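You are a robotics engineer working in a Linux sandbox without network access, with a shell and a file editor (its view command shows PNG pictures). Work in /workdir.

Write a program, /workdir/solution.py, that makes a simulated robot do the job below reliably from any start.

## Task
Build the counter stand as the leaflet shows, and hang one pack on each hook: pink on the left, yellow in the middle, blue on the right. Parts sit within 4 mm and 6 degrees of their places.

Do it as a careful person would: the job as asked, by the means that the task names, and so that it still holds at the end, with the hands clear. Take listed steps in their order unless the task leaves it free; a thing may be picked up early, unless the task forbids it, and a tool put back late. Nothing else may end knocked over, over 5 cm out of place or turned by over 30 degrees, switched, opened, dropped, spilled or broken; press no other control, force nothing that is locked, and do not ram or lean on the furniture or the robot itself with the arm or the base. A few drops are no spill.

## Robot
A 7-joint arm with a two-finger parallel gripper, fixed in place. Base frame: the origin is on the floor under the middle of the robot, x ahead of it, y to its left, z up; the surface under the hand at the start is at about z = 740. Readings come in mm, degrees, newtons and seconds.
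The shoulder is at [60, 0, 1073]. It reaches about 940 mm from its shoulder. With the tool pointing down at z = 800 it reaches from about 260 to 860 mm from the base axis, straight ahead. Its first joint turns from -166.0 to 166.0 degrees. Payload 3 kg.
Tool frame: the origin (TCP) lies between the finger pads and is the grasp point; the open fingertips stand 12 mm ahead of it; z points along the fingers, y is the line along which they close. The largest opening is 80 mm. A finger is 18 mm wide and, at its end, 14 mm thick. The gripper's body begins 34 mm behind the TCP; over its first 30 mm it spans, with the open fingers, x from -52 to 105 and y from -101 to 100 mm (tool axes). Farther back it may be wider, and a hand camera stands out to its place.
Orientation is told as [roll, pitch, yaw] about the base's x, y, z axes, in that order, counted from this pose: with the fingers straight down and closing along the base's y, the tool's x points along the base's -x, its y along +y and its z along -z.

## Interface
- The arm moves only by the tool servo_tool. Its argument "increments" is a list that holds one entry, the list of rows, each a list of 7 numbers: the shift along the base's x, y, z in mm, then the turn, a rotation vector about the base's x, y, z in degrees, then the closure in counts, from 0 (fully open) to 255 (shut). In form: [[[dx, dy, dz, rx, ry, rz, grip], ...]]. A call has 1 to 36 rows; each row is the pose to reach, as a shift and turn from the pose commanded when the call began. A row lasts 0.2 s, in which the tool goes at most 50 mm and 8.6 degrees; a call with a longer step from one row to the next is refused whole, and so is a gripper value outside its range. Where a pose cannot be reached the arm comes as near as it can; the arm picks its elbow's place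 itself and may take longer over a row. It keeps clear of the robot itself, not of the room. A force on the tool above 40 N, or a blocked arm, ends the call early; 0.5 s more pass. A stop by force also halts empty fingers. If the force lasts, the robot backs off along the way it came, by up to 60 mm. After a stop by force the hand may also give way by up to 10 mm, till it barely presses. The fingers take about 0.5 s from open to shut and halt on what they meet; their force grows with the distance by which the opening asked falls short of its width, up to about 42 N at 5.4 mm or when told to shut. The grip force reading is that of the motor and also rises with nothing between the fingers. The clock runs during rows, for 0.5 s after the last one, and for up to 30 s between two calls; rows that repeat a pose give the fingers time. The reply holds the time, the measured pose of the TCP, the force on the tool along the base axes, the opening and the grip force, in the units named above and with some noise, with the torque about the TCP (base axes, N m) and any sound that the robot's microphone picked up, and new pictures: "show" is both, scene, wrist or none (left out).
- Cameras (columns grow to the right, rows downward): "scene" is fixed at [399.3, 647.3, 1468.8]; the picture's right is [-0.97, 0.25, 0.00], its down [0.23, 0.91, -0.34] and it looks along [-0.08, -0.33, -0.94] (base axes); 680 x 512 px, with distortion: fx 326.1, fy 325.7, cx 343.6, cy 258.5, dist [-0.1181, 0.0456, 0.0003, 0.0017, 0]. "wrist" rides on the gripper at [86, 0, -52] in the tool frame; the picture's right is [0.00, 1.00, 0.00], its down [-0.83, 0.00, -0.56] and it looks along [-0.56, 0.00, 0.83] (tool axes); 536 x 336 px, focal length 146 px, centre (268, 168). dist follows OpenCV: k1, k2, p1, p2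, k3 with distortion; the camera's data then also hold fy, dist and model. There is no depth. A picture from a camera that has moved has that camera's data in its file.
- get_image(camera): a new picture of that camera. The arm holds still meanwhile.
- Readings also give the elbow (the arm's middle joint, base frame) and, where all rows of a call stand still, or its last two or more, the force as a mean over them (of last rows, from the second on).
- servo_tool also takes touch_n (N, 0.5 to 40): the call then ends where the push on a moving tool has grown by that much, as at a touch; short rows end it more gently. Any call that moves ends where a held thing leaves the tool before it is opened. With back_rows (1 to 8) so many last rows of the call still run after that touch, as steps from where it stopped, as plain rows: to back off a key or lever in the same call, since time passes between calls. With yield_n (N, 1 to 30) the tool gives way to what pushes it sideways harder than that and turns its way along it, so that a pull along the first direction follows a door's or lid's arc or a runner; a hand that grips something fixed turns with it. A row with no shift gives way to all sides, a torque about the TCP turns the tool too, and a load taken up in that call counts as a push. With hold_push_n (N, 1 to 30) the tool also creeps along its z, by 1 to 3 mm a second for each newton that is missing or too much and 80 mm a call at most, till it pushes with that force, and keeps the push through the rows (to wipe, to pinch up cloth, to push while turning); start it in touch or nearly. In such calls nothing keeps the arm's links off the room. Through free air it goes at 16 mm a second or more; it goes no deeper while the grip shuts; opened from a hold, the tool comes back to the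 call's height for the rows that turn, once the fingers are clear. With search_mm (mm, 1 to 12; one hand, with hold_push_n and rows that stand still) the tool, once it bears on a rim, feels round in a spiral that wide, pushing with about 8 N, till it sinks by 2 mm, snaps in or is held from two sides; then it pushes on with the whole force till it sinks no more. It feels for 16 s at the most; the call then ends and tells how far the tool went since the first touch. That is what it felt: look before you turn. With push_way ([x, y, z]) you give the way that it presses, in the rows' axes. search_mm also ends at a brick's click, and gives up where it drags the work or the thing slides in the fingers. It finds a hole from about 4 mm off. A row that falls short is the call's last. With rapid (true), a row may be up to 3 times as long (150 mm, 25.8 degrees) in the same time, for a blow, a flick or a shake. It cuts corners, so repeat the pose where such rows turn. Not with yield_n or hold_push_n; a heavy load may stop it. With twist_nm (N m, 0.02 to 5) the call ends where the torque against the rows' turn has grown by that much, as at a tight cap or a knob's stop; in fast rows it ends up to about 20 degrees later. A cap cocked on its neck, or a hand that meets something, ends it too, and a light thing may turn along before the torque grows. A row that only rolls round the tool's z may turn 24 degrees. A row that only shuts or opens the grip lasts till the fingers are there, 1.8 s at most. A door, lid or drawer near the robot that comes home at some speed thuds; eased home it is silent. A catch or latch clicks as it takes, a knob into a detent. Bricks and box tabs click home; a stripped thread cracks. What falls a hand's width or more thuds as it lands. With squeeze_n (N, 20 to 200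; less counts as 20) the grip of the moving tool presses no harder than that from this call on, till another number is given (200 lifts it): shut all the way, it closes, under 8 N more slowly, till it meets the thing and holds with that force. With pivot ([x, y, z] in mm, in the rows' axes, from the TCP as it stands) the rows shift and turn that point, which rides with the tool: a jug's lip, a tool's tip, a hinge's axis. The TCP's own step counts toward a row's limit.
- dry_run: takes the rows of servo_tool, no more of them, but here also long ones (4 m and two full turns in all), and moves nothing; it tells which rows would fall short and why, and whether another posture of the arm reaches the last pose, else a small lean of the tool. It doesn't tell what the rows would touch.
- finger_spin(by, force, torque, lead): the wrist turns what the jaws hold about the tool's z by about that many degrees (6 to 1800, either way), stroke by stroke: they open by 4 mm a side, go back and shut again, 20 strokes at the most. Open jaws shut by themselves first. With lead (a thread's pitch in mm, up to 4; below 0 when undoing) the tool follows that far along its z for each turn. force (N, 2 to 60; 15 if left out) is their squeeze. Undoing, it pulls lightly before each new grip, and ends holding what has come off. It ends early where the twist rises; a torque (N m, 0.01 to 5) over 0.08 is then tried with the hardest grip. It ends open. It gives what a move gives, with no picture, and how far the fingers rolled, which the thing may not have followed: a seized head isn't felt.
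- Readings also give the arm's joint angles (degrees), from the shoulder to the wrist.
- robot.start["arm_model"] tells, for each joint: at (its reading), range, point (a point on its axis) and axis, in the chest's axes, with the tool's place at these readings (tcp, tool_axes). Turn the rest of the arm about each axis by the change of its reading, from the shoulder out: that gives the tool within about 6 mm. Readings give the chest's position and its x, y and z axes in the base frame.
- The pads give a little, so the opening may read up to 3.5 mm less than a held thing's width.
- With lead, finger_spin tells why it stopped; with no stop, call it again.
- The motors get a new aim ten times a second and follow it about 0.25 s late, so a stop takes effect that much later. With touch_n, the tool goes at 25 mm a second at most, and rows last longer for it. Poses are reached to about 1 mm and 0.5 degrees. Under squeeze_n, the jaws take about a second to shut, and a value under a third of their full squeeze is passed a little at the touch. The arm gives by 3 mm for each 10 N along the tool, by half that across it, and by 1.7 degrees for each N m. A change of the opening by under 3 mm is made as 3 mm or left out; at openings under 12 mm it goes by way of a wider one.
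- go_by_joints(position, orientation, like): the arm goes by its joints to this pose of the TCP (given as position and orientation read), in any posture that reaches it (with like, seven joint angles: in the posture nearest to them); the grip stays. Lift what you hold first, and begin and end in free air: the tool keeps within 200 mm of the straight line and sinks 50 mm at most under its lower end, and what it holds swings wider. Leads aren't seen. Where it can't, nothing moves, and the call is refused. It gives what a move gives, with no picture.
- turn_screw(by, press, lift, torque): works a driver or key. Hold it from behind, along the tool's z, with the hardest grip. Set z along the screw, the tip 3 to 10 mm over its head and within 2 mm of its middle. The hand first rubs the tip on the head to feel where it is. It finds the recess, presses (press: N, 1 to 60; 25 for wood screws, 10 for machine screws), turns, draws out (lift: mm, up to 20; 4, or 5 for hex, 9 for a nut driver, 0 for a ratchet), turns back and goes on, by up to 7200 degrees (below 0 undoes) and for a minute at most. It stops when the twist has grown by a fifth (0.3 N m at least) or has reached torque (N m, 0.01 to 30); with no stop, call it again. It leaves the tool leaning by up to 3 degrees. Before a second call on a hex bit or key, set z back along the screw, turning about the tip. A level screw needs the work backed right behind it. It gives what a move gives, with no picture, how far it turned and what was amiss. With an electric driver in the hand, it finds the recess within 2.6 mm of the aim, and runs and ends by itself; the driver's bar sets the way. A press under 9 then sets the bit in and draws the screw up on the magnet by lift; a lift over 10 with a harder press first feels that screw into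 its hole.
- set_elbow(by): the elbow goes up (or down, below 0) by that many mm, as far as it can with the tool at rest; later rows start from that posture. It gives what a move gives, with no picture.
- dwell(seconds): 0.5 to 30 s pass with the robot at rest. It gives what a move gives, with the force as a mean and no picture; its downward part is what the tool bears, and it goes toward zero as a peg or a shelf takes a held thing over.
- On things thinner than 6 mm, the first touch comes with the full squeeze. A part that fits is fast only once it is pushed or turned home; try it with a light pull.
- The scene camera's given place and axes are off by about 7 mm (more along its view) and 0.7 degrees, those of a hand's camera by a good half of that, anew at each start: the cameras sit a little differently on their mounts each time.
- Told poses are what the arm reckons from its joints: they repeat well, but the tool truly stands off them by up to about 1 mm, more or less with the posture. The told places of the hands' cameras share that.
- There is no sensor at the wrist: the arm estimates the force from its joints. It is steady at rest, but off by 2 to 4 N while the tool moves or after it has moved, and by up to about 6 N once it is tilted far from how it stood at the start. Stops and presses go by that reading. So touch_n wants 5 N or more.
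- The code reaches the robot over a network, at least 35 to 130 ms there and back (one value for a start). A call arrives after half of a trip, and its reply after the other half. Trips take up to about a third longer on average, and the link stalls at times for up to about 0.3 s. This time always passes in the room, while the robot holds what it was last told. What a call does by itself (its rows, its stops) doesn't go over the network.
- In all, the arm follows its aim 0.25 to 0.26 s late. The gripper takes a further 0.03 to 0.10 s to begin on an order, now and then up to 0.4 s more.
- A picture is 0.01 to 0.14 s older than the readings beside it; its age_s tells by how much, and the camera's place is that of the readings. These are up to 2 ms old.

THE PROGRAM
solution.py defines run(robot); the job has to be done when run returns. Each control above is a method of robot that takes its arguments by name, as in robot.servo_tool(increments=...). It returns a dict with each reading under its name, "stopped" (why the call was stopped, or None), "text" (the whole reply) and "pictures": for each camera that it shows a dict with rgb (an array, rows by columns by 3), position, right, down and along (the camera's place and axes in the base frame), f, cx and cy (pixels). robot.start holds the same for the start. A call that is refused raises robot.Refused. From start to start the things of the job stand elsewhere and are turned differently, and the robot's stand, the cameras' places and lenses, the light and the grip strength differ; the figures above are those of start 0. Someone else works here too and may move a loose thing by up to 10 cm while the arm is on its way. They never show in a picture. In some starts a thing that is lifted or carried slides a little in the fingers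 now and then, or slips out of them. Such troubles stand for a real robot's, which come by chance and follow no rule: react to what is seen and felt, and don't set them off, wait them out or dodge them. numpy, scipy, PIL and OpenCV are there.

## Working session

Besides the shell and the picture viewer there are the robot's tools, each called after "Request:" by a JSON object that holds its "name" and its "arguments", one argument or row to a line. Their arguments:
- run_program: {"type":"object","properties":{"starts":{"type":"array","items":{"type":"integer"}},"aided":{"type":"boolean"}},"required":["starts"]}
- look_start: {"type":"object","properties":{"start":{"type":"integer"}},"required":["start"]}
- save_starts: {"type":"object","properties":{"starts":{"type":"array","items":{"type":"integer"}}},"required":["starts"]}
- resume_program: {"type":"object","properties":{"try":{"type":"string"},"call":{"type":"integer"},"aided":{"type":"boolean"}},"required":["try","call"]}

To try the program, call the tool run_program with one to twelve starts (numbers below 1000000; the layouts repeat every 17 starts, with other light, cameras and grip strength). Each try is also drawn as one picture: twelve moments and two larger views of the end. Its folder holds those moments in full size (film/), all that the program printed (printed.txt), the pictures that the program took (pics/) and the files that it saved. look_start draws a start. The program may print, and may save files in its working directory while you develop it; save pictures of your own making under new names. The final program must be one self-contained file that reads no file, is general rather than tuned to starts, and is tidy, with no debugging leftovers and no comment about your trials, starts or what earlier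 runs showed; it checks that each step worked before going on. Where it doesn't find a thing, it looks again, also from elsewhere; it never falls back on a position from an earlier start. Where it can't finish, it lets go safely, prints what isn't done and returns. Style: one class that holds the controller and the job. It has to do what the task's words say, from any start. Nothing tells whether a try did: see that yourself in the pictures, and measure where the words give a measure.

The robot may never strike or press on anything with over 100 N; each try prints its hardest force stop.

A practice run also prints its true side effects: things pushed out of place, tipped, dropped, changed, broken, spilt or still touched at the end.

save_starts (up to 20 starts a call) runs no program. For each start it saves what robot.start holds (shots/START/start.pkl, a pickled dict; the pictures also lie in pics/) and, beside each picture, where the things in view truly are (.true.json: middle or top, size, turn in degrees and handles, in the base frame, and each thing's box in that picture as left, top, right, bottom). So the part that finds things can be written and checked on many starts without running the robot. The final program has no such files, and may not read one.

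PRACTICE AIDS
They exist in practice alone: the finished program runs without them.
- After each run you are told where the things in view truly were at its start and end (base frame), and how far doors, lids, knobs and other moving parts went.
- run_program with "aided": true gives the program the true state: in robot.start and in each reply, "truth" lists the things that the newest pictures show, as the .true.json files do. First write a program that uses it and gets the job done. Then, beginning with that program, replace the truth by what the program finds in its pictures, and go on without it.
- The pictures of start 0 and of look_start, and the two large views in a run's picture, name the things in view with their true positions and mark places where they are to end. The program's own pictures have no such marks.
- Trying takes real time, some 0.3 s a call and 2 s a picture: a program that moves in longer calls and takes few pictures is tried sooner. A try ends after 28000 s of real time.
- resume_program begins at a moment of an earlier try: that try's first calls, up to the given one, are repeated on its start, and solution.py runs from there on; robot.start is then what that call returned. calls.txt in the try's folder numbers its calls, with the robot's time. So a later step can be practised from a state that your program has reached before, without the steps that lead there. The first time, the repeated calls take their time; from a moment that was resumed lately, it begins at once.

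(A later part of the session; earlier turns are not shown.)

```bash
cd /workdir; cat src/b3_handling.py src/c_vision.py | head -c 29500
```

```text
# A grasp: the tool's pose in the part's frame, the part's width there, how much deeper the fingers
# feel for the surface under a thin part, and how little the grasp is liked.
GRASP = np.dtype([("pose", float, (4, 4)), ("width", float), ("sink", float), ("cost", float)])


def usual_grasps(width, headings, spots, pitches):
    """Grasps from above at spots given as (towards the camera, up); the first spot and pitch are the best."""
    return [(pose(rz=yaw) @ pose(x=-spot[0], z=spot[1], ry=pitch) @ DOWN, width, 0,
             abs(pitch - pitches[0]) / 12 + norm(np.subtract(spot, spots[0]) / (20, 5)))
            for yaw, spot, pitch in itertools.product(headings, spots, pitches)]


def other_grasps(body, core, offsets):
    """Grasps on a part's core from all sides, as far as the hand keeps clear of the rest of it."""
    grasps = []
    for turn, offset, pitch in itertools.product(QUARTER_TURNS, offsets, (0, -22, 22, -45, 45)):
        length, width, depth = np.abs(np.ptp(core, axis=0) @ turn[:3, :3])
        thin = depth < 5
        if width > 70 or abs(offset) > max(length / 2 - 6, 0) or thin and pitch:
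            continue
        reach = -1.5 if thin else min(depth - 1.5, 16)
        pad = reach - depth / 2 - 9 * (np.cos(np.radians(pitch)) + abs(np.sin(np.radians(pitch))))
        tool = shifts(core.mean(0)) @ turn @ pose(x=offset, z=pad, ry=pitch) @ pose(z=-3)
        centres = transform(tool, hand_solids(width + 6).mean(1))
        part, solid = np.indices((len(HAND), len(body.centres))).reshape(2, -1)
        gaps = box_gaps(centres[part] - body.centres[solid], np.tile(tool[:3, :3], (len(part), 1, 1)),
                        HAND_HALVES[part], body.halves[solid])
        if gaps.min() > 2:
            grasps.append((tool, width, 9 * thin, 6 + abs(pitch) / 15 + np.hypot(offset, pad) / 20))
    return grasps


def handling(name, spare, usual, entry, core, offsets, rolls=(0,), rests=(), perches=()):
    """How a kind of part is taken and put.

    The fingers open by a spare width to take it, and a roll tips the hand away from a neighbour.  The
    entry is the way into its place, as poses in the frame of that place.  To be taken anew, it is
    set down on the table in one of its rests, or on top of an upright in one of its perches.
    """
    grasps = np.rec.array(usual + other_grasps(KINDS[name].shape, core, offsets), GRASP)
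    return Record(spare=spare, usual=grasps[:len(usual)], grasps=grasps, entry=entry, rolls=rolls, rests=rests,
                  perches=perches)


def flat(height, middle):
    """The poses of a part that lies on either face, with its middle over the origin."""
    return [pose(z=height, ry=90 * s) @ pose(z=-middle) for s in SIDES]


ACROSS = (90, -90)
LEANS = (0, -12, 12, -24, 24, -6, 6, -16, 16, -19, 20, 30, 36)
ROLLS = (0, -6, 6, -11, 11, -17, 17)
OFFSETS = (0, -25, 25, -45, 45, -60, 60, -110, 110)
HOOK_ON_BACK = pose(z=7.4, ry=90) @ pose(z=-3)
HANDLING = {
    "upright": handling(
        "upright", 24, usual_grasps(20, (0,), [(0, 264)], (-25, -15, -35, 0)), [pose(z=58), pose(z=-4.5)],
        box(-8, 8, -10, 10, 0, POST_LENGTH), OFFSETS, rests=[pose()]),
    "strip": handling(
        "strip", 11, usual_grasps(3, ACROSS, [(30, 31), (30, 35), (30, 39)], LEANS[:3]), [pose(z=40), pose(z=-3)],
        box(-1.5, 1.5, -120, 120, 0, 35), OFFSETS, ROLLS, [pose()], flat(1.5, 17.5)),
    "bar": handling(
        "bar", 16, usual_grasps(8, ACROSS, [(0, 14), *itertools.product((22, -22, 55, -55), (17, 23.5))], LEANS[:5]),
        [pose(-25, 3, 30), pose(-4, 3, 24, rz=-1.5), pose(-4, -1.5, 24, rz=-1.5), pose(0.3, -1.5, 24), pose(0.3, 0, 20),
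         pose(z=-3)], box(-4, 4, -150, 150, 0, 20.6), OFFSETS[1:], ROLLS, [pose()], flat(4, 9)),
    "hook": handling(
        "hook", 16, usual_grasps(15.1, ACROSS, [(0, 14)], LEANS),
        [pose(-2, 0, 42), pose(-2, 0, 13), pose(0.3, 0, 13), pose(z=-3)],
        box(-7.7, 7.4, -8.7, 8.7, 0, 18.8), (0,), rests=[pose(z=17.5), HOOK_ON_BACK], perches=[HOOK_ON_BACK]),
    "header": handling(
        "header", 17, usual_grasps(3, ACROSS, [(0, 56), (30, 56)], LEANS[:5]), [pose(z=50), pose(z=-3)],
        box(-1.5, 1.5, -124, 124, 0, 68), OFFSETS, rests=[pose()], perches=flat(1.5, 35)),
    **dict.fromkeys(NOTCHES, handling(
        "pink", 16, usual_grasps(2.2, ACROSS, [(-21, 92.5)], LEANS[:7]),
        [pose(x=-42, z=32), pose(x=-40, z=5.3), pose(z=5.3), pose(z=0.7)],
        box(-1.1, 1.1, -32, 32, 0, 91), OFFSETS, perches=flat(7, 37))),
}
SET_DOWN = [pose(z=40), pose(z=7), pose(z=-5)]
BACK = pose(z=-52)
LIFT = pose(z=52)
SLIDES = (0, -4, 4, -8, 8, -12, 12, -16, 16)
NUDGES = [(0, 0), (0, 0), (1.5, 0), (-1.5, 0), (0, 2), (0, -2), (0, 6), (0, -6), (0, 0)]


def opening_for(thing, width, roll=0):
    return np.minimum(width + HANDLING[thing.name].spare + abs(roll) / 5, 80)


COUNTS = {"leaflet": 1, "header": 1, "strip": 1, "bar": 2, "upright": 2, "pink": 2, "yellow": 2, "blue": 2, "hook": 6}
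SPREADS = {"base": (8, 8, 0, 0, 0, 3), "leaflet": (8, 8, 4, 0, 0, 3), "bar": (4, 8, 5, 1.5, 0, 3),
           "strip": (4, 8, 4, 0.5, 3, 3), "header": (4, 8, 4, 0.5, 2, 3)}
CLEAR_SCORE = 0.5
LEAST_MATCH = 0.22
TRIES = 10
MOVES = 90

TABLE_HEIGHT = 740.0
TABLE = np.array([(-300, 330), (-560, 640)])
MAP_CELL = 10
PARKING = (-200, 0)
SEARCH_SPOTS = [(-100, 300), (-100, 0), (-130, -300), (120, -300), (120, 0), (0, 500), (-50, -480)]


def stations(*rows):
    """Poses of the tool from rows of (x, y, z, pitch, yaw)."""
    return np.array([pose(x, y, z, ry=pitch, rz=yaw) @ DOWN for x, y, z, pitch, yaw in rows])


# The line, in the tool's frame, along which its camera sees best; and poses from which it looks.
SIGHT = np.array([-0.34, 0, 0.94])
OVERVIEW = stations((-170, -330, 345, 0, 0), (-150, -110, 345, 0, -40), (-130, 130, 345, 0, 40), (-150, 390, 345, 0, 0))
BASE_VIEWS = stations((-60, 40, 120, 0, 80), (-10, 0, 150, -20, 30), (-90, 0, 130, 22, 0), (-60, -20, 120, 0, -80))
STOCK_VIEWS = stations((-190, -230, 220, -10, -25), (-190, -410, 220, -10, 15))
POST_VIEWS = stations((-90, 70, 280, -8, 0), (-90, -70, 280, -8, 0))
FRONT_VIEWS = stations((-170, 60, 230, -25, 0), (-170, -60, 300, -25, 0))
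HOME = pose(-150, 0, 400) @ DOWN


class StandBuilder:
    """Finds the parts with the cameras, and puts them together in the leaflet's order.

    A step that goes wrong raises RuntimeError, and is tried again from what the cameras then show.
    """

    def __init__(self, robot):
        self.robot, self.reply = robot, robot.start
        model, chest = self.reply["arm_model"], np.array(self.reply["chest position"])
        tool = pose(*(chest + model["tcp"]))
        tool[:3, :3] = Rotation.from_matrix(np.transpose(model["tool_axes"])).as_matrix()
        low, high = np.transpose(model["range"])
        self.arm = Record(zero=np.array(model["at"]), points=chest + model["point"], tool=tool,
                          axes=model["axis"] / norm(model["axis"], axis=1, keepdims=True),
                          low=np.maximum(low, EASY_LOW), high=np.minimum(high, EASY_HIGH))
        self.scene_camera = self.reply["pictures"]["scene"]["position"]
        self.frame = pose(z=TABLE_HEIGHT)
        self.mount, self.eye = None, np.eye(4)
        self.white, self.table_tint, self.hand_rim = np.ones(3, np.float32), np.full(3, 9.0), 31
        self.room = np.zeros(np.ptp(TABLE, axis=1) // MAP_CELL)
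        self.random = np.random.default_rng(0)
        self.things, self.snags, self.places = [], [], self._places()
        self.opening, self.held, self.held_width, self.grip = 80.0, None, 0.0, np.eye(4)
        self.mishap, self.inspected = None, False


    # ------------------------------------------------------------------ pictures

    def _view(self, reply, camera="wrist"):
        """A picture with its camera's told pose in the robot's frame."""
        picture = reply["pictures"][camera]
        told = np.eye(4)
        axes = np.column_stack([picture[name] for name in ("right", "down", "along")])
        told[:3, :3] = Rotation.from_matrix(axes).as_matrix()
        told[:3, 3] = picture["position"]
        tool = self._tool_in_robot(self.reply)
        if camera == "wrist":
            self.mount = inv(tool) @ told if self.mount is None else self.mount
            told = tool @ self.mount
        view = Record(rgb=np.asarray(picture["rgb"]), told=told, on_hand=camera == "wrist", colours=None,
                      focal=np.array([picture["f"], picture.get("fy", picture["f"])]),
                      centre=np.array([picture["cx"], picture["cy"]]) - 0.5, dist=picture.get("dist"),
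                      tool=tool, opening=self.reply["opening"])
        self._aim(view)
        return view

    def _aim(self, view):
        """Sets a view's pose in the stand's frame and blanks what the hand covers in it."""
        view.pose = inv(self.frame) @ view.told @ (self.eye if view.on_hand else np.eye(4))
        view.blank = np.zeros(view.rgb.shape[:2], np.uint8)
        if view.on_hand:
            tool = inv(self.frame) @ view.tool
            for corners in hand_solids(view.opening)[:7]:
                self._paint(view.blank, view, transform(tool, corners))
            view.blank = cv2.dilate(view.blank, np.ones((self.hand_rim, self.hand_rim), np.uint8))

    @staticmethod
    def _project(view, points):
        """The pixels of points, and whether they fall into the picture."""
        local = (points - view.pose[:3, 3]) @ view.pose[:3, :3]
        flat = local[..., :2] / np.maximum(local[..., 2:], 1)
        seen = local[..., 2] > 12
        if view.dist is not None:
            k1, k2, p1, p2, k3 = view.dist
            x, y = flat[..., 0], flat[..., 1]
            r2 = x * x + y * y
            gain = 1 + r2 * (k1 + r2 * (k2 + r2 * k3))
            flat = np.stack([x * gain + 2 * p1 * x * y + p2 * (r2 + 2 * x * x),
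                             y * gain + 2 * p2 * x * y + p1 * (r2 + 2 * y * y)], -1)
            seen &= r2 < 3
        pixels = flat * view.focal + view.centre
        height, width = view.rgb.shape[:2]
        u, v = pixels[..., 0], pixels[..., 1]
        return pixels, seen & (u > 2) & (u < width - 3) & (v > 2) & (v < height - 3)

    def _paint(self, mask, view, corners, value=1):
        if ((corners - view.pose[:3, 3]) @ view.pose[:3, 2]).min() > 5:
            pixels = np.clip(self._project(view, corners)[0], -5000, 5000)
            cv2.fillConvexPoly(mask, cv2.convexHull(np.round(pixels).astype(np.int32)), value)

    def _shade(self, points, views):
        """The median colour in which the views show these points."""
        shades = []
        for view in views:
            pixels, seen = self._project(view, points)
            shades.extend(view.rgb[tuple(pixels[seen, ::-1].astype(int).T)])
        return (np.median(shades, 0) + 4).astype(np.float32)

    def _colours(self, view):
        """How much each pixel looks like each of the colours that matter."""
        if view.colours is None:
            smooth = cv2.GaussianBlur(view.rgb.astype(np.float32), (0, 0), 0.6)
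            level = (smooth + 4) / (self.white if view.on_hand else np.ones(3, np.float32))
            red, blue = np.log(level[..., 0] / level[..., 1]), np.log(level[..., 2] / level[..., 1])
            light = level.max(2) / np.percentile(level.max(2)[view.blank == 0], 80)
            tint = np.hypot(red, 0.7 * blue)
            table = ramp(np.hypot(red - self.table_tint[0], blue - self.table_tint[2]) / norm(self.table_tint), 0.6, 0.35)
            view.colours = {
                "table": table,
                "bright": ramp(level.min(2), 0, np.percentile(level.min(2), 99)) * ramp(tint, 0.6, 0.15),
                "white": ramp(tint, 0.26, 0.15) * ramp(light, 0.5, 0.8) * (1 - table),
                "dark": ramp(tint, 0.3, 0.18) * ramp(light, 0.68, 0.45),
                "orange": ramp(red, 0.34, 0.5) * ramp(blue, -0.05, -0.2),
                "purple": ramp(red, 0.05, 0.18) * ramp(blue - red, 0, 0.15),
                "yellow": ramp(-blue - 1.5 * np.maximum(red, 0), 0.2, 0.5),
                "pink": ramp(red, 0.08, 0.22) * ramp(blue, -0.12, 0) * ramp(red - blue, 0, 0.1),
                "blue": ramp(blue, 0.08, 0.17) * ramp(red, -0.04, -0.13) * ramp(light, 0.3, 0.45) * (1 - table),
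            }
        return view.colours

    def _others(self, thing=None):
        """The things whose places are known, but for one."""
        return [other for other in self.things if other.sure and other is not thing]

    def _layers(self, kind, views, others=()):
        """The colour maps that a kind's marks read, less what the hand and known things account for."""
        layers = []
        for view in views:
            layers.append({})
            for colour in {mark[0] for mark in kind.marks} | set(kind.shape.colours):
                known = np.zeros_like(view.blank)
                for thing in others:
                    for shade, corners in thing.shape.solids:
                        if shade == colour:
                            self._paint(known, view, transform(thing.pose, corners))
                blank = view.blank | cv2.dilate(known, np.ones((3, 3), np.uint8))
                layers[-1][colour] = np.where(blank, -1, self._colours(view)[colour])
        return layers

    def _share(self, colour, points, views, layers):
        """The mean of a colour over groups of points and the views that show them, near ones first."""
        total, count = 0, 0.08 * points.shape[-2]
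        for view, layer in zip(views, layers):
            pixels, seen = self._project(view, points)
            pixels = np.where(seen[..., None], pixels + 0.5, 0).astype(int)
            values = layer[colour][pixels[..., 1], pixels[..., 0]]
            nearness = (2.5 * view.focal[0] / norm(points[..., :1, :] - view.pose[:3, 3], axis=-1)) ** 2 * seen
            total = total + (nearness * np.maximum(values, 0)).sum(-1)
            count = count + (nearness * np.where(values < 0, 0.4, 1)).sum(-1)
        return total / count

    def _support(self, kind, poses, views, layers):
        """How well the colours bear out a thing at each of these poses, up to about 1."""
        scores = []
        for batch in np.array_split(poses, 1 + len(poses) // 5000):
            sunk = -(batch[:, 2, :3] @ kind.shape.corners.T).min(1) - batch[:, 2, 3]
            scores.append(sum(weight * self._share(colour, transform(batch, points), views, layers)
                              for colour, points, weight in kind.marks) - np.maximum(sunk - 2, 0) / 40)
        return np.concatenate(scores)

    def _climb(self, kind, start, pivot, spread, views, layers):
        """Improves a pose by its colours, with random steps in the frame of a pivot."""
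        mean, spread = np.zeros(6), np.array(spread, float)
        scale = spread + 1e-6
        for _ in range(7):
            steps = mean + spread * self.random.standard_normal((200, 6))
            scores = self._support(kind, pivot @ from_twist(steps) @ inv(pivot) @ start, views, layers)
            best = steps[np.argsort(0.002 * ((steps / scale) ** 2).sum(1) - scores)[:25]]
            mean, spread = best.mean(0), 0.7 * best.std(0) + 0.3 * spread
        found = pivot @ from_twist(mean) @ inv(pivot) @ start
        return self._support(kind, found[None], views, layers)[0], found

    def _contrast(self, thing, views, layers):
        """How much more of its colours lie inside a thing's outline than around it, up to 1."""
        colours = thing.shape.colours
        sums = np.zeros((len(colours), 2, 2))
        for view, layer in zip(views, layers):
            labels = np.zeros_like(view.blank)
            for shade, corners in thing.shape.solids:
                self._paint(labels, view, transform(thing.pose, corners), (*colours, "clear").index(shade) + 1)
            for k, colour in enumerate(colours):
                inside = (labels == k + 1).astype(np.uint8)
                wide, close = (cv2.dilate(inside, np.ones((size, size), np.uint8)) for size in (9, 3))
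                for side, region in enumerate((inside > 0, (wide > close) & (labels <= len(colours)))):
                    values = layer[colour][region]
                    sums[k, side] += values[values > 0].sum(), (values >= 0).sum() + 0.3 * (values < 0).sum()
        means = sums[..., 0] / (sums[..., 1] + 10)
        return float(np.mean(means[:, 0] - means[:, 1]))

    def _standing_seeds(self, kind, views, layers, area):
        """Poses in which a thing may stand ready within an area."""
        key = transform(kind.rest, np.array([kind.key], float))[0]
        spots = lattice(*(np.arange(low, high, kind.cell) for low, high in area), key[2])
        shares = self._share(kind.marks[0][0], spots[:, None], views, layers)
        spots, shares = spots[shares > 0.2], shares[shares > 0.2]
        ring = 8 * kind.cell * lattice(SIDES, SIDES, 0)
        order = np.argsort(0.7 * self._share(kind.marks[0][0], spots[:, None] + ring, views, layers) - shares)
        turns = np.array([pose(rz=yaw) @ pose(*-key) @ kind.rest for yaw in range(0, 360, 6)])
        return (shifts(spots[order[:6000 // len(views)]])[:, None] @ turns).reshape(-1, 4, 4)

    def _cloud(self, colour, views, layers):
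        """Points over the table that show a colour from all sides; large patches don't crowd out small ones."""
        points = []
        for view, layer in zip(views, layers):
            patches = (layer[colour] > 0.5).astype(np.float32)
            odds = (patches / (cv2.blur(patches, (31, 31)) + 0.05)).ravel().astype(float) + 1e-9
            rows, columns = np.unravel_index(self.random.choice(odds.size, 12000, p=odds / odds.sum()), patches.shape)
            rays = np.c_[(np.c_[columns, rows] - view.centre) / view.focal, np.ones(len(rows))] @ view.pose[:3, :3].T
            drops = view.pose[2, 3] - 320 * self.random.random(len(rays)) ** 3
            points.append(view.pose[:3, 3] + rays * (drops / np.maximum(-rays[:, 2], 0.01))[:, None])
        points = np.concatenate(points)
        points = points[((points[:, :2] > TABLE[:, 0]) & (points[:, :2] < TABLE[:, 1])).all(1)]
        shares = self._share(colour, points[:, None], views, layers)
        witnesses = sum(self._project(view, points)[1] for view in views)
        odds = np.where(witnesses > 1, shares ** 5, 0) + 1e-12
        return points[self.random.choice(len(points), 1200, p=odds / odds.sum())]

    def _fallen_seeds(self, kind, views, layers):
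        """Poses of any tilt that bring pairs of a thing's marks onto pairs of points of their colour."""
        seeds = []
        for colour in kind.shape.colours:
            marks = np.vstack([points for shade, points, weight in kind.marks if shade == colour and weight > 0])
            cloud = self._cloud(colour, views, layers)
            own, seen = (points[self.random.integers(len(points), size=(2, 600000))] for points in (marks, cloud))
            spans = norm(own[0] - own[1], axis=1), norm(seen[0] - seen[1], axis=1)
            pairs = np.flatnonzero((np.abs(spans[0] - spans[1]) < 3) & (spans[0] > kind.shape.size.max() / 4))[:12000]
            ups = QUARTER_TURNS[self.random.integers(24, size=len(pairs)), :3, 2]
            ups = ups + self.random.standard_normal(ups.shape) * self.random.choice((0.02, 0.5), (len(ups), 1))
            seeds.append(from_lines(*seen[:, pairs], (1e-6, 0, 1)) @ inv(from_lines(*own[:, pairs], ups)))
        return np.concatenate(seeds)

    def _refine(self, name, seeds, count, spread, views, layers):
        """Things fitted from the best supported of the seeds that differ."""
        kind, others, guesses = KINDS[name], self._others(), []
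        if not len(seeds):
            return guesses
        scores = self._support(kind, seeds, views, layers)
        pivots = seeds @ shifts(kind.shape.middle)
        while len(guesses) < count and scores.max() > 0.15:
            best = scores.argmax()
            support, found = self._climb(kind, seeds[best], pivots[best], spread, views, layers)
            thing = new_thing(name, found, views)
            self._fit(thing, views, middle_of(thing), np.add(spread, 0.3))
            thing.score = (support + self._match(thing, views) + 2 * self._contrast(thing, views, layers)) / 4
            if all(overlap(thing, other) < 0.7 for other in others if other.name == name):
                guesses.append(thing)
            likeness = (seeds[:, :3, :3] * seeds[best, :3, :3]).sum(1)
            if kind.two_faced:
                likeness[:, :2] = np.abs(likeness[:, :2])
            scores[(likeness.sum(1) > 2.7) & (norm(pivots - pivots[best], axis=(1, 2)) < 5 * kind.cell)] = -1
            scores -= 0.01
        return guesses

    @staticmethod
    def _best_apart(guesses):
        """The guesses in the order of their scores, less those that overlap a better one."""
        found = []
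        for thing in sorted(guesses, key=lambda guess: -guess.score):
            if all(overlap(thing, other) < 0.25 for other in found):
                found.append(thing)
        return found

    def _find_standing(self, name, views, area, count=1):
        """The likeliest things of a kind that stand ready and are not known yet."""
        layers = self._layers(KINDS[name], views, self._others())
        seeds = self._standing_seeds(KINDS[name], views, layers, area)
        spread = SPREADS.get(name, (3, 3, 1, 0, 0, 4))
        return self._best_apart(self._refine(name, seeds, 3 * count + 2, spread, views, layers))[:count]

    def _find_fallen(self, name, views, hint):
        """The likeliest things of a kind that lie or lean in any way and are not known yet."""
        if len(views) < 2:
            return []
        kind = KINDS[name]
        layers = self._layers(kind, views, self._others())
        levers = np.sqrt((kind.shape.size ** 2).sum() - kind.shape.size ** 2) / 2
        spread = np.r_[5, 5, 5, np.minimum(np.degrees(7 / levers), 14)]
        guesses = self._refine(name, hint[None], 1, spread / 3, views, layers)
        guesses += self._refine(name, self._fallen_seeds(kind, views, layers), 8, spread, views, layers)
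        for best in self._best_apart(guesses)[:1]:
            turned = middle_of(best) @ QUARTER_TURNS @ shifts(-kind.shape.middle)
            guesses += self._refine(name, turned, 8, spread, views, layers)
        return self._best_apart(guesses)

    # ------------------------------------------------------------------ edges

    def _outline(self, thing, view):
        """Those of a thing's edge points that a view shows, and the edges' normals in the picture."""
        points = transform(thing.pose, thing.shape.points)
        pixels, seen = self._project(view, points)
        ahead = self._project(view, points + 0.5 * thing.shape.ways @ thing.pose[:3, :3].T)[0] - pixels
        index = np.flatnonzero(seen & (norm(ahead, axis=1) > 0.08))
        index = index[view.blank[pixels[index, 1].astype(int), pixels[index, 0].astype(int)] == 0]
        for body in (thing, *self._others(thing)):
            index = index[~hidden(points[index], view.pose[:3, 3], body)]
        normals = ahead[index, ::-1] * (-1, 1) / norm(ahead[index], axis=1, keepdims=True)
        return index, pixels[index], normals

    @staticmethod
    def _edges(view, pixels, normals, reach):
        """How far along each normal the nearest clear edge lies, and how strong it is."""
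        offsets = np.arange(-reach - 1.5, reach + 1.51, 0.5)
        image, profile = view.rgb.astype(np.float32), 0
        for side in (-1, 0, 1):
            line = pixels[:, None] + offsets[:, None] * normals[:, None] + side * normals[:, None, ::-1] * (-1, 1)
            profile = profile + cv2.remap(image, line.astype(np.float32), None, cv2.INTER_CUBIC,
                                          borderMode=cv2.BORDER_REPLICATE) / 3
        slope = norm(profile[:, 2:] - profile[:, :-2], axis=2)
        before, at, after, offsets = slope[:, :-2], slope[:, 1:-1], slope[:, 2:], offsets[2:-2]
        merit = ((at >= before) & (at > after) & (at > 4)) * np.sqrt(at) * np.exp(-(offsets / reach) ** 2)
        peak = np.arange(len(merit)), merit.argmax(1)
        before, at, after = before[peak], at[peak], after[peak]
        fine = np.clip(0.5 * (before - after) / (before - 2 * at + after - 1e-9), -1, 1)
        return offsets[peak[1]] + 0.5 * fine, at * (merit[peak] > 0)

    def _match(self, thing, views):
        """The share of a thing's edges that the views show in its colours; a half if it is out of sight."""
        hits = {colour: [0.5] * 6 for colour in thing.shape.colours}
        for view in views:
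            index, pixels, normals = self._outline(thing, view)
            if len(index):
                offsets, strengths = self._edges(view, pixels, normals, 1.5)
                spots = tuple(np.round(pixels[:, ::-1]).astype(int).T)
                for colour in hits:
                    own = cv2.dilate(self._colours(view)[colour], np.ones((5, 5), np.uint8))[spots]
                    hits[colour].extend((own * (np.abs(offsets) < 0.9) * (strengths > 0))[thing.shape.shades[index] == colour])
        return np.mean([np.mean(values) for values in hits.values()])

    def _fit(self, thing, views, pivot, spread, reaches=(3, 2, 1.5, 1.5), calibrate=False):
        """Moves a thing's pose onto the edges in the views.

        The spread says how far the thing may be off in the pivot's frame.  To calibrate is to
        correct the place of the hand's camera along with it.
        """
        start, eye, state = inv(pivot) @ thing.pose, self.eye, np.zeros(12)
        stiffness = np.r_[spread, [8, 8, 8, 1, 1, 1] if calibrate else np.full(6, 1e-3)] ** -2.0
        for reach in reaches:
            rows, misses, weights = [], [], []
            for view in views:
                index, pixels, normals = self._outline(thing, view)
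                if not len(index):
                    continue
                offsets, strengths = self._edges(view, pixels, normals, reach)
                points = transform(thing.pose, thing.shape.points[index])
                local = transform(inv(view.pose), points)
                pull = normals * view.focal / local[:, 2:]
                pull = np.c_[pull, -(pull * local[:, :2]).sum(1) / local[:, 2]]
                push = pull @ view.pose[:3, :3].T @ pivot[:3, :3]
                lever = transform(inv(pivot), points) - state[:3]
                rows.append(np.c_[push, np.radians(np.cross(lever, push)), -pull, -np.radians(np.cross(local, pull))])
                misses.append(offsets)
                weights.append(np.minimum(strengths / 25, 1))
            if not rows:
                return
            rows, misses, weights = map(np.concatenate, (rows, misses, weights))
            step = np.zeros(12)
            for _ in range(8):
                trust = weights / (1 + (4 * (misses - rows @ step) / reach) ** 2)
                step = np.linalg.solve(rows.T @ (rows * trust[:, None]) + np.diag(stiffness),
                                       rows.T @ (trust * misses) - stiffness * state)
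            state += step
            thing.pose = pivot @ from_twist(state[:6]) @ start
            if calibrate:
                self.eye = eye @ from_twist(state[6:])
                for view in views:
                    self._aim(view)
```

```bash
cd /workdir; cat src/b3_handling.py src/c_vision.py | tail -c +29501; cat src/d_motion.py
```

```text
    # ------------------------------------------------------------------ the arm's model

    def _chain(self, joints):
        """For rows of joint angles: the tool's pose, and each joint's point and axis."""
        arm = self.arm
        turns = Rotation.from_rotvec(((joints - arm.zero)[..., None] * arm.axes).reshape(-1, 3), degrees=True)
        links = np.tile(np.eye(4), (len(joints), 8, 1, 1))
        links[:, 0] = inv(self.frame)
        links[:, 1:, :3, :3] = turns.as_matrix().reshape(-1, 7, 3, 3)
        links[:, 1:, :3, 3] = arm.points - (links[:, 1:, :3, :3] @ arm.points[..., None])[..., 0]
        for i in range(1, 8):
            links[:, i] = links[:, i - 1] @ links[:, i]
        points, axes = ((links[:, :7, :3, :3] @ rows[..., None])[..., 0] for rows in (arm.points, arm.axes))
        return links[:, 7] @ arm.tool, points + links[:, :7, :3, 3], axes

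    def _follow(self, paths, joints, free=np.ones(7)):
        """The joints, the arm's balls and its ease (below 0 it fails) as the tool follows each of many paths."""
        tool, points, axes = self._chain(joints)
        record = []
        for targets in paths.swapaxes(0, 1):
            error = difference(tool, targets) * np.repeat([0.001, np.pi / 180], 3)
            effect = np.concatenate([np.cross(axes, tool[:, None, :3, 3] - points) / 1000, axes], 2) * free[:, None]
            step = effect @ np.linalg.solve(effect.swapaxes(1, 2) @ effect + 1e-5 * np.eye(6), error[..., None])
            joints = joints + np.clip(np.degrees(step[..., 0]), -25, 25)
            tool, points, axes = self._chain(joints)
            wrist, along = points[:, None, 4], tool[:, None, :3, 2]
            outwards = np.cross(along, axes[:, None, 5])
            balls = [wrist + FOREARM[:, :1] * axes[:, None, 5] + FOREARM[:, 1:2] * axes[:, None, 4],
                     wrist + WRIST[:, :1] * outwards + WRIST[:, 1:2] * along]
            ease = np.minimum(joints - self.arm.low, self.arm.high - joints) * EASE_PER_DEGREE
            ease = np.minimum(ease.min(1), 25 - 5 * norm(tool[:, :3, 3] - targets[:, :3, 3], axis=1))
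            record.append((joints, np.concatenate(balls, 1), ease))
        return [np.stack(column, 1) for column in zip(*record)]

    def _posture(self, tools):
        """The joints that give these poses of the tool with the elbow at its highest."""
        places = self.frame @ tools @ DOWN
        joints = np.tile(self.arm.zero * (0, 1, 0, 1, 0, 1, 0), (len(tools), 1))
        joints[:, 0] = np.degrees(np.arctan2(places[:, 1, 3], places[:, 0, 3] - self.arm.points[0, 0]))
        joints[:, 6] = joints[:, 0] - heading(places)
        starts = self._chain(joints)[0]
        legs = difference(starts, tools)
        paths = np.array([moved(start, np.outer(np.minimum(np.arange(1, 15) / 12, 1), leg))
                          for start, leg in zip(starts, legs)])
        joints = self._follow(paths, joints, np.array([1, 1, 0, 1, 1, 1, 1]))[0][:, -1]
        middle = (self.arm.low[6] + self.arm.high[6]) / 2
        joints[:, 6] = (joints[:, 6] - middle + 180) % 360 + middle - 180
        return joints

    def _clearance(self, paths, joints, openings, floor, without=None, load=None):
        """The gap that the hand, the arm and a load keep to all else at each step of each path.

        The fingers are to stay above the floor; the rest keeps above the holders' plates as well.
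        """
        count = max(map(len, paths))
        paths = np.array([path[np.minimum(np.arange(count), len(path) - 1)] for path in paths])
        _, balls, ease = self._follow(paths, np.broadcast_to(joints, (len(paths), 7)))
        mounts = shifts(hand_solids(np.broadcast_to(openings, len(paths))).mean(2))
        halves = HAND_HALVES
        if load:
            mounts = np.concatenate([mounts, np.tile(self.grip @ shifts(load.shape.centres), (len(paths), 1, 1, 1))], 1)
            halves = np.vstack([halves, load.shape.halves])
        boxes = (paths[:, :, None] @ mounts[:, None]).reshape(-1, len(halves), 4, 4)
        centres = np.concatenate([boxes[..., :3, 3], balls.reshape(len(boxes), -1, 3)], 1)
        radii = np.r_[norm(halves, axis=1), FOREARM[:, 2] + 4, WRIST[:, 2] + 2]
        depths = np.tile(radii, (len(boxes), 1))
        depths[:, :len(halves)] = (np.abs(boxes[..., 2, :3]) * halves).sum(2)
        floors = np.full(len(radii), max(floor, PLATES))
        floors[np.flatnonzero(HAND_SIDES)] = floor
        gaps = np.minimum(centres[..., 2] - depths - floors, ROOMY)
        fixtures = [Record(shape=body, pose=inv(self.frame) @ shifts(point))
                    for body, point in ((TRUNK, self.arm.points[1]), (SCENE_CAMERA, self.scene_camera))]
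        for body in fixtures + [thing for thing in self.things if thing is not self.held and thing is not without]:
            local = transform(inv(body.pose), centres)
            step, part = np.nonzero(point_gaps(local - body.shape.middle, body.shape.size / 2) - radii < gaps)
            offsets = local[step, part, None] - body.shape.centres
            near = point_gaps(offsets, body.shape.halves) - radii[part, None]
            pair, solid = np.nonzero((near < ROOMY) & (part < len(halves))[:, None])
            axes = body.pose[:3, :3].T @ boxes[step[pair], part[pair], :3, :3]
            near[pair, solid] = box_gaps(offsets[pair, solid], axes, halves[part[pair]], body.shape.halves[solid])
            gaps[step, part] = np.minimum(gaps[step, part], near.min(1))
        return np.minimum(gaps.min(1).reshape(ease.shape), ease)

    def _routes(self, goal):
        """Ways through free air to a pose, as (length, knots, spin); a knot is a point and a share of the turn."""
        start = self.tool
        (ax, ay, az), (bx, by, bz) = start[:3, 3], goal[:3, 3]
        yaw = heading(goal @ inv(start))
        roll = self.reply["joint angles"][6] - self._posture(goal[None])[0, 6]
        spin = yaw + 360 * round((roll - yaw) / 360)
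        turn = abs(spin) + norm(difference(start, pose(rz=-spin) @ goal)[3:])
        routes = []
        heights = [max(az, bz) + rise for rise in (0, 35, 70, 120, 180, 240, 300, 360)]
        lanes = [(ax, bx), (-115, -115), (-165, -165), (-220, -220)]
        for height, (near, far), plumb, shares in itertools.product(
                heights[:2] + [height for height in heights[2:] if height < 480], lanes, (500, 70, 10),
                [(0, 1), (1, 1), (0, 0)]):
            if height - min(az, bz) > plumb or plumb == 500:
                knots = np.array([(ax, ay, az, 0), (ax, ay, min(height, az + plumb), 0), (near, ay, height, shares[0]),
                                  (far, by, height, shares[1]), (bx, by, min(height, bz + plumb), 1), (bx, by, bz, 1)])
                routes.append((norm(np.diff(knots * (1, 1, 1, turn), axis=0), axis=1).sum(), knots, spin))
        return sorted(routes, key=lambda route: route[0])

    def _corners(self, goal, knots, spin):
        """The poses of a route, with enough of them to tell which way round the tool turns."""
        start, corners = self.tool, []
        rest = difference(start, pose(rz=-spin) @ goal)[3:]
        for a, b in zip(knots, knots[1:]):
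            for *point, share in np.linspace(a, b, 2 + int(abs(spin * (b[3] - a[3])) / 60))[1:]:
                corners.append(pose(rz=spin * share) @ moved(start, np.r_[0, 0, 0, rest * share]))
                corners[-1][:3, 3] = point
        return [start, *corners]

    def _plan(self, goal):
        """The poses of a short way to a goal that is tight, if at all, only at its ends; or None."""
        routes, best, least = self._routes(goal), None, np.inf
        while routes and routes[0][0] < least:
            batch, routes = routes[:24], routes[24:]
            corners = [self._corners(goal, knots, spin) for _, knots, spin in batch]
            paths = [interpolate(poses, 20, 7) for poses in corners]
            gaps = self._clearance(paths, self.reply["joint angles"], max(self.opening, self.reply["opening"]),
                                   CLUTTER, load=self.held)
            for (length, _, _), poses, path, gap in zip(batch, corners, paths, gaps):
                gap = gap[:len(path)]
                needed = np.minimum(np.maximum.accumulate(gap), np.maximum.accumulate(gap[::-1])[::-1])
                cost = length + 1.5 * ((ROOMY - gap) ** 2).sum()
                if (gap > np.minimum(needed, 6) - 2).all() and gap[-1] > -25 and cost < least:
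                    best, least = poses[1:], cost
        return best

    # ------------------------------------------------------------------ moving

    @staticmethod
    def _tool_in_robot(reply):
        return pose(*reply["position"], *reply["orientation"]) @ DOWN

    @property
    def tool(self):
        return inv(self.frame) @ self._tool_in_robot(self.reply)

    def _servo(self, poses, **options):
        """Sends one call's rows, and keeps track of what is held."""
        steps = difference(self._tool_in_robot(self.reply), self.frame @ poses)
        closure = round(255 * (1 - self.opening / 80))
        self.reply = self.robot.servo_tool(increments=[[[*step, closure] for step in steps.tolist()]], **options)
        if self.held:
            self.held.pose = self.tool @ self.grip
            if self.reply["opening"] < 0.8:
                lost, self.held = self.held, None
                lost.pose[2, 3] -= transform(lost.pose, lost.shape.corners)[:, 2].min()
                lost.sure = False
                raise RuntimeError(f"the {lost.name} slipped out of the fingers")

    def _run(self, corners, stride, **options):
        """Moves the tool through poses, and tells whether it came to the last one unhindered."""
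        rows = interpolate([self.tool, *corners], stride, 7.5, pause=True)
        rows = np.concatenate([rows[1:], rows[-1:]])
        while len(rows):
            turned = norm(difference(self.tool, rows[:36])[:, 3:], axis=1) > 165
            count = turned.argmax() if turned.any() else len(turned)
            self._servo(rows[:count], **options)
            if self.reply["stopped"] or norm(self.tool[:3, 3] - rows[count - 1, :3, 3]) > 5:
                return False
            rows = rows[count:]
        return True

    def _feel(self, goal, stride=5):
        """Moves slowly, stops at a touch, and tells whether the tool got there or nearly."""
        return self._run([goal], stride, touch_n=8) or norm(self.tool[:3, 3] - goal[:3, 3]) < 2.5

    def _set_opening(self, opening):
        self.opening = opening
        self._servo(np.array([self.tool] * 3))

    def _raise_elbow(self):
        elbow = self._chain(self._posture(self.tool[None]))[1][0, 3]
        if norm(transform(self.frame, elbow[None]) - self.reply["elbow"]) > 35:
            self.reply = self.robot.set_elbow(by=100)

    def _travel(self, goal, detour=True):
        """Goes to a pose, if need be by way of a point high before the stand; tells whether there is a free way."""
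        corners = self._plan(goal)
        if corners is None and detour and self._travel(HOME, detour=False):
            corners = self._plan(goal)
        if corners is None:
            return False
        if not self._run(corners, 30 if self.held else 42):
            raise RuntimeError("the arm was stopped on its way")
        self._raise_elbow()
        return True
```

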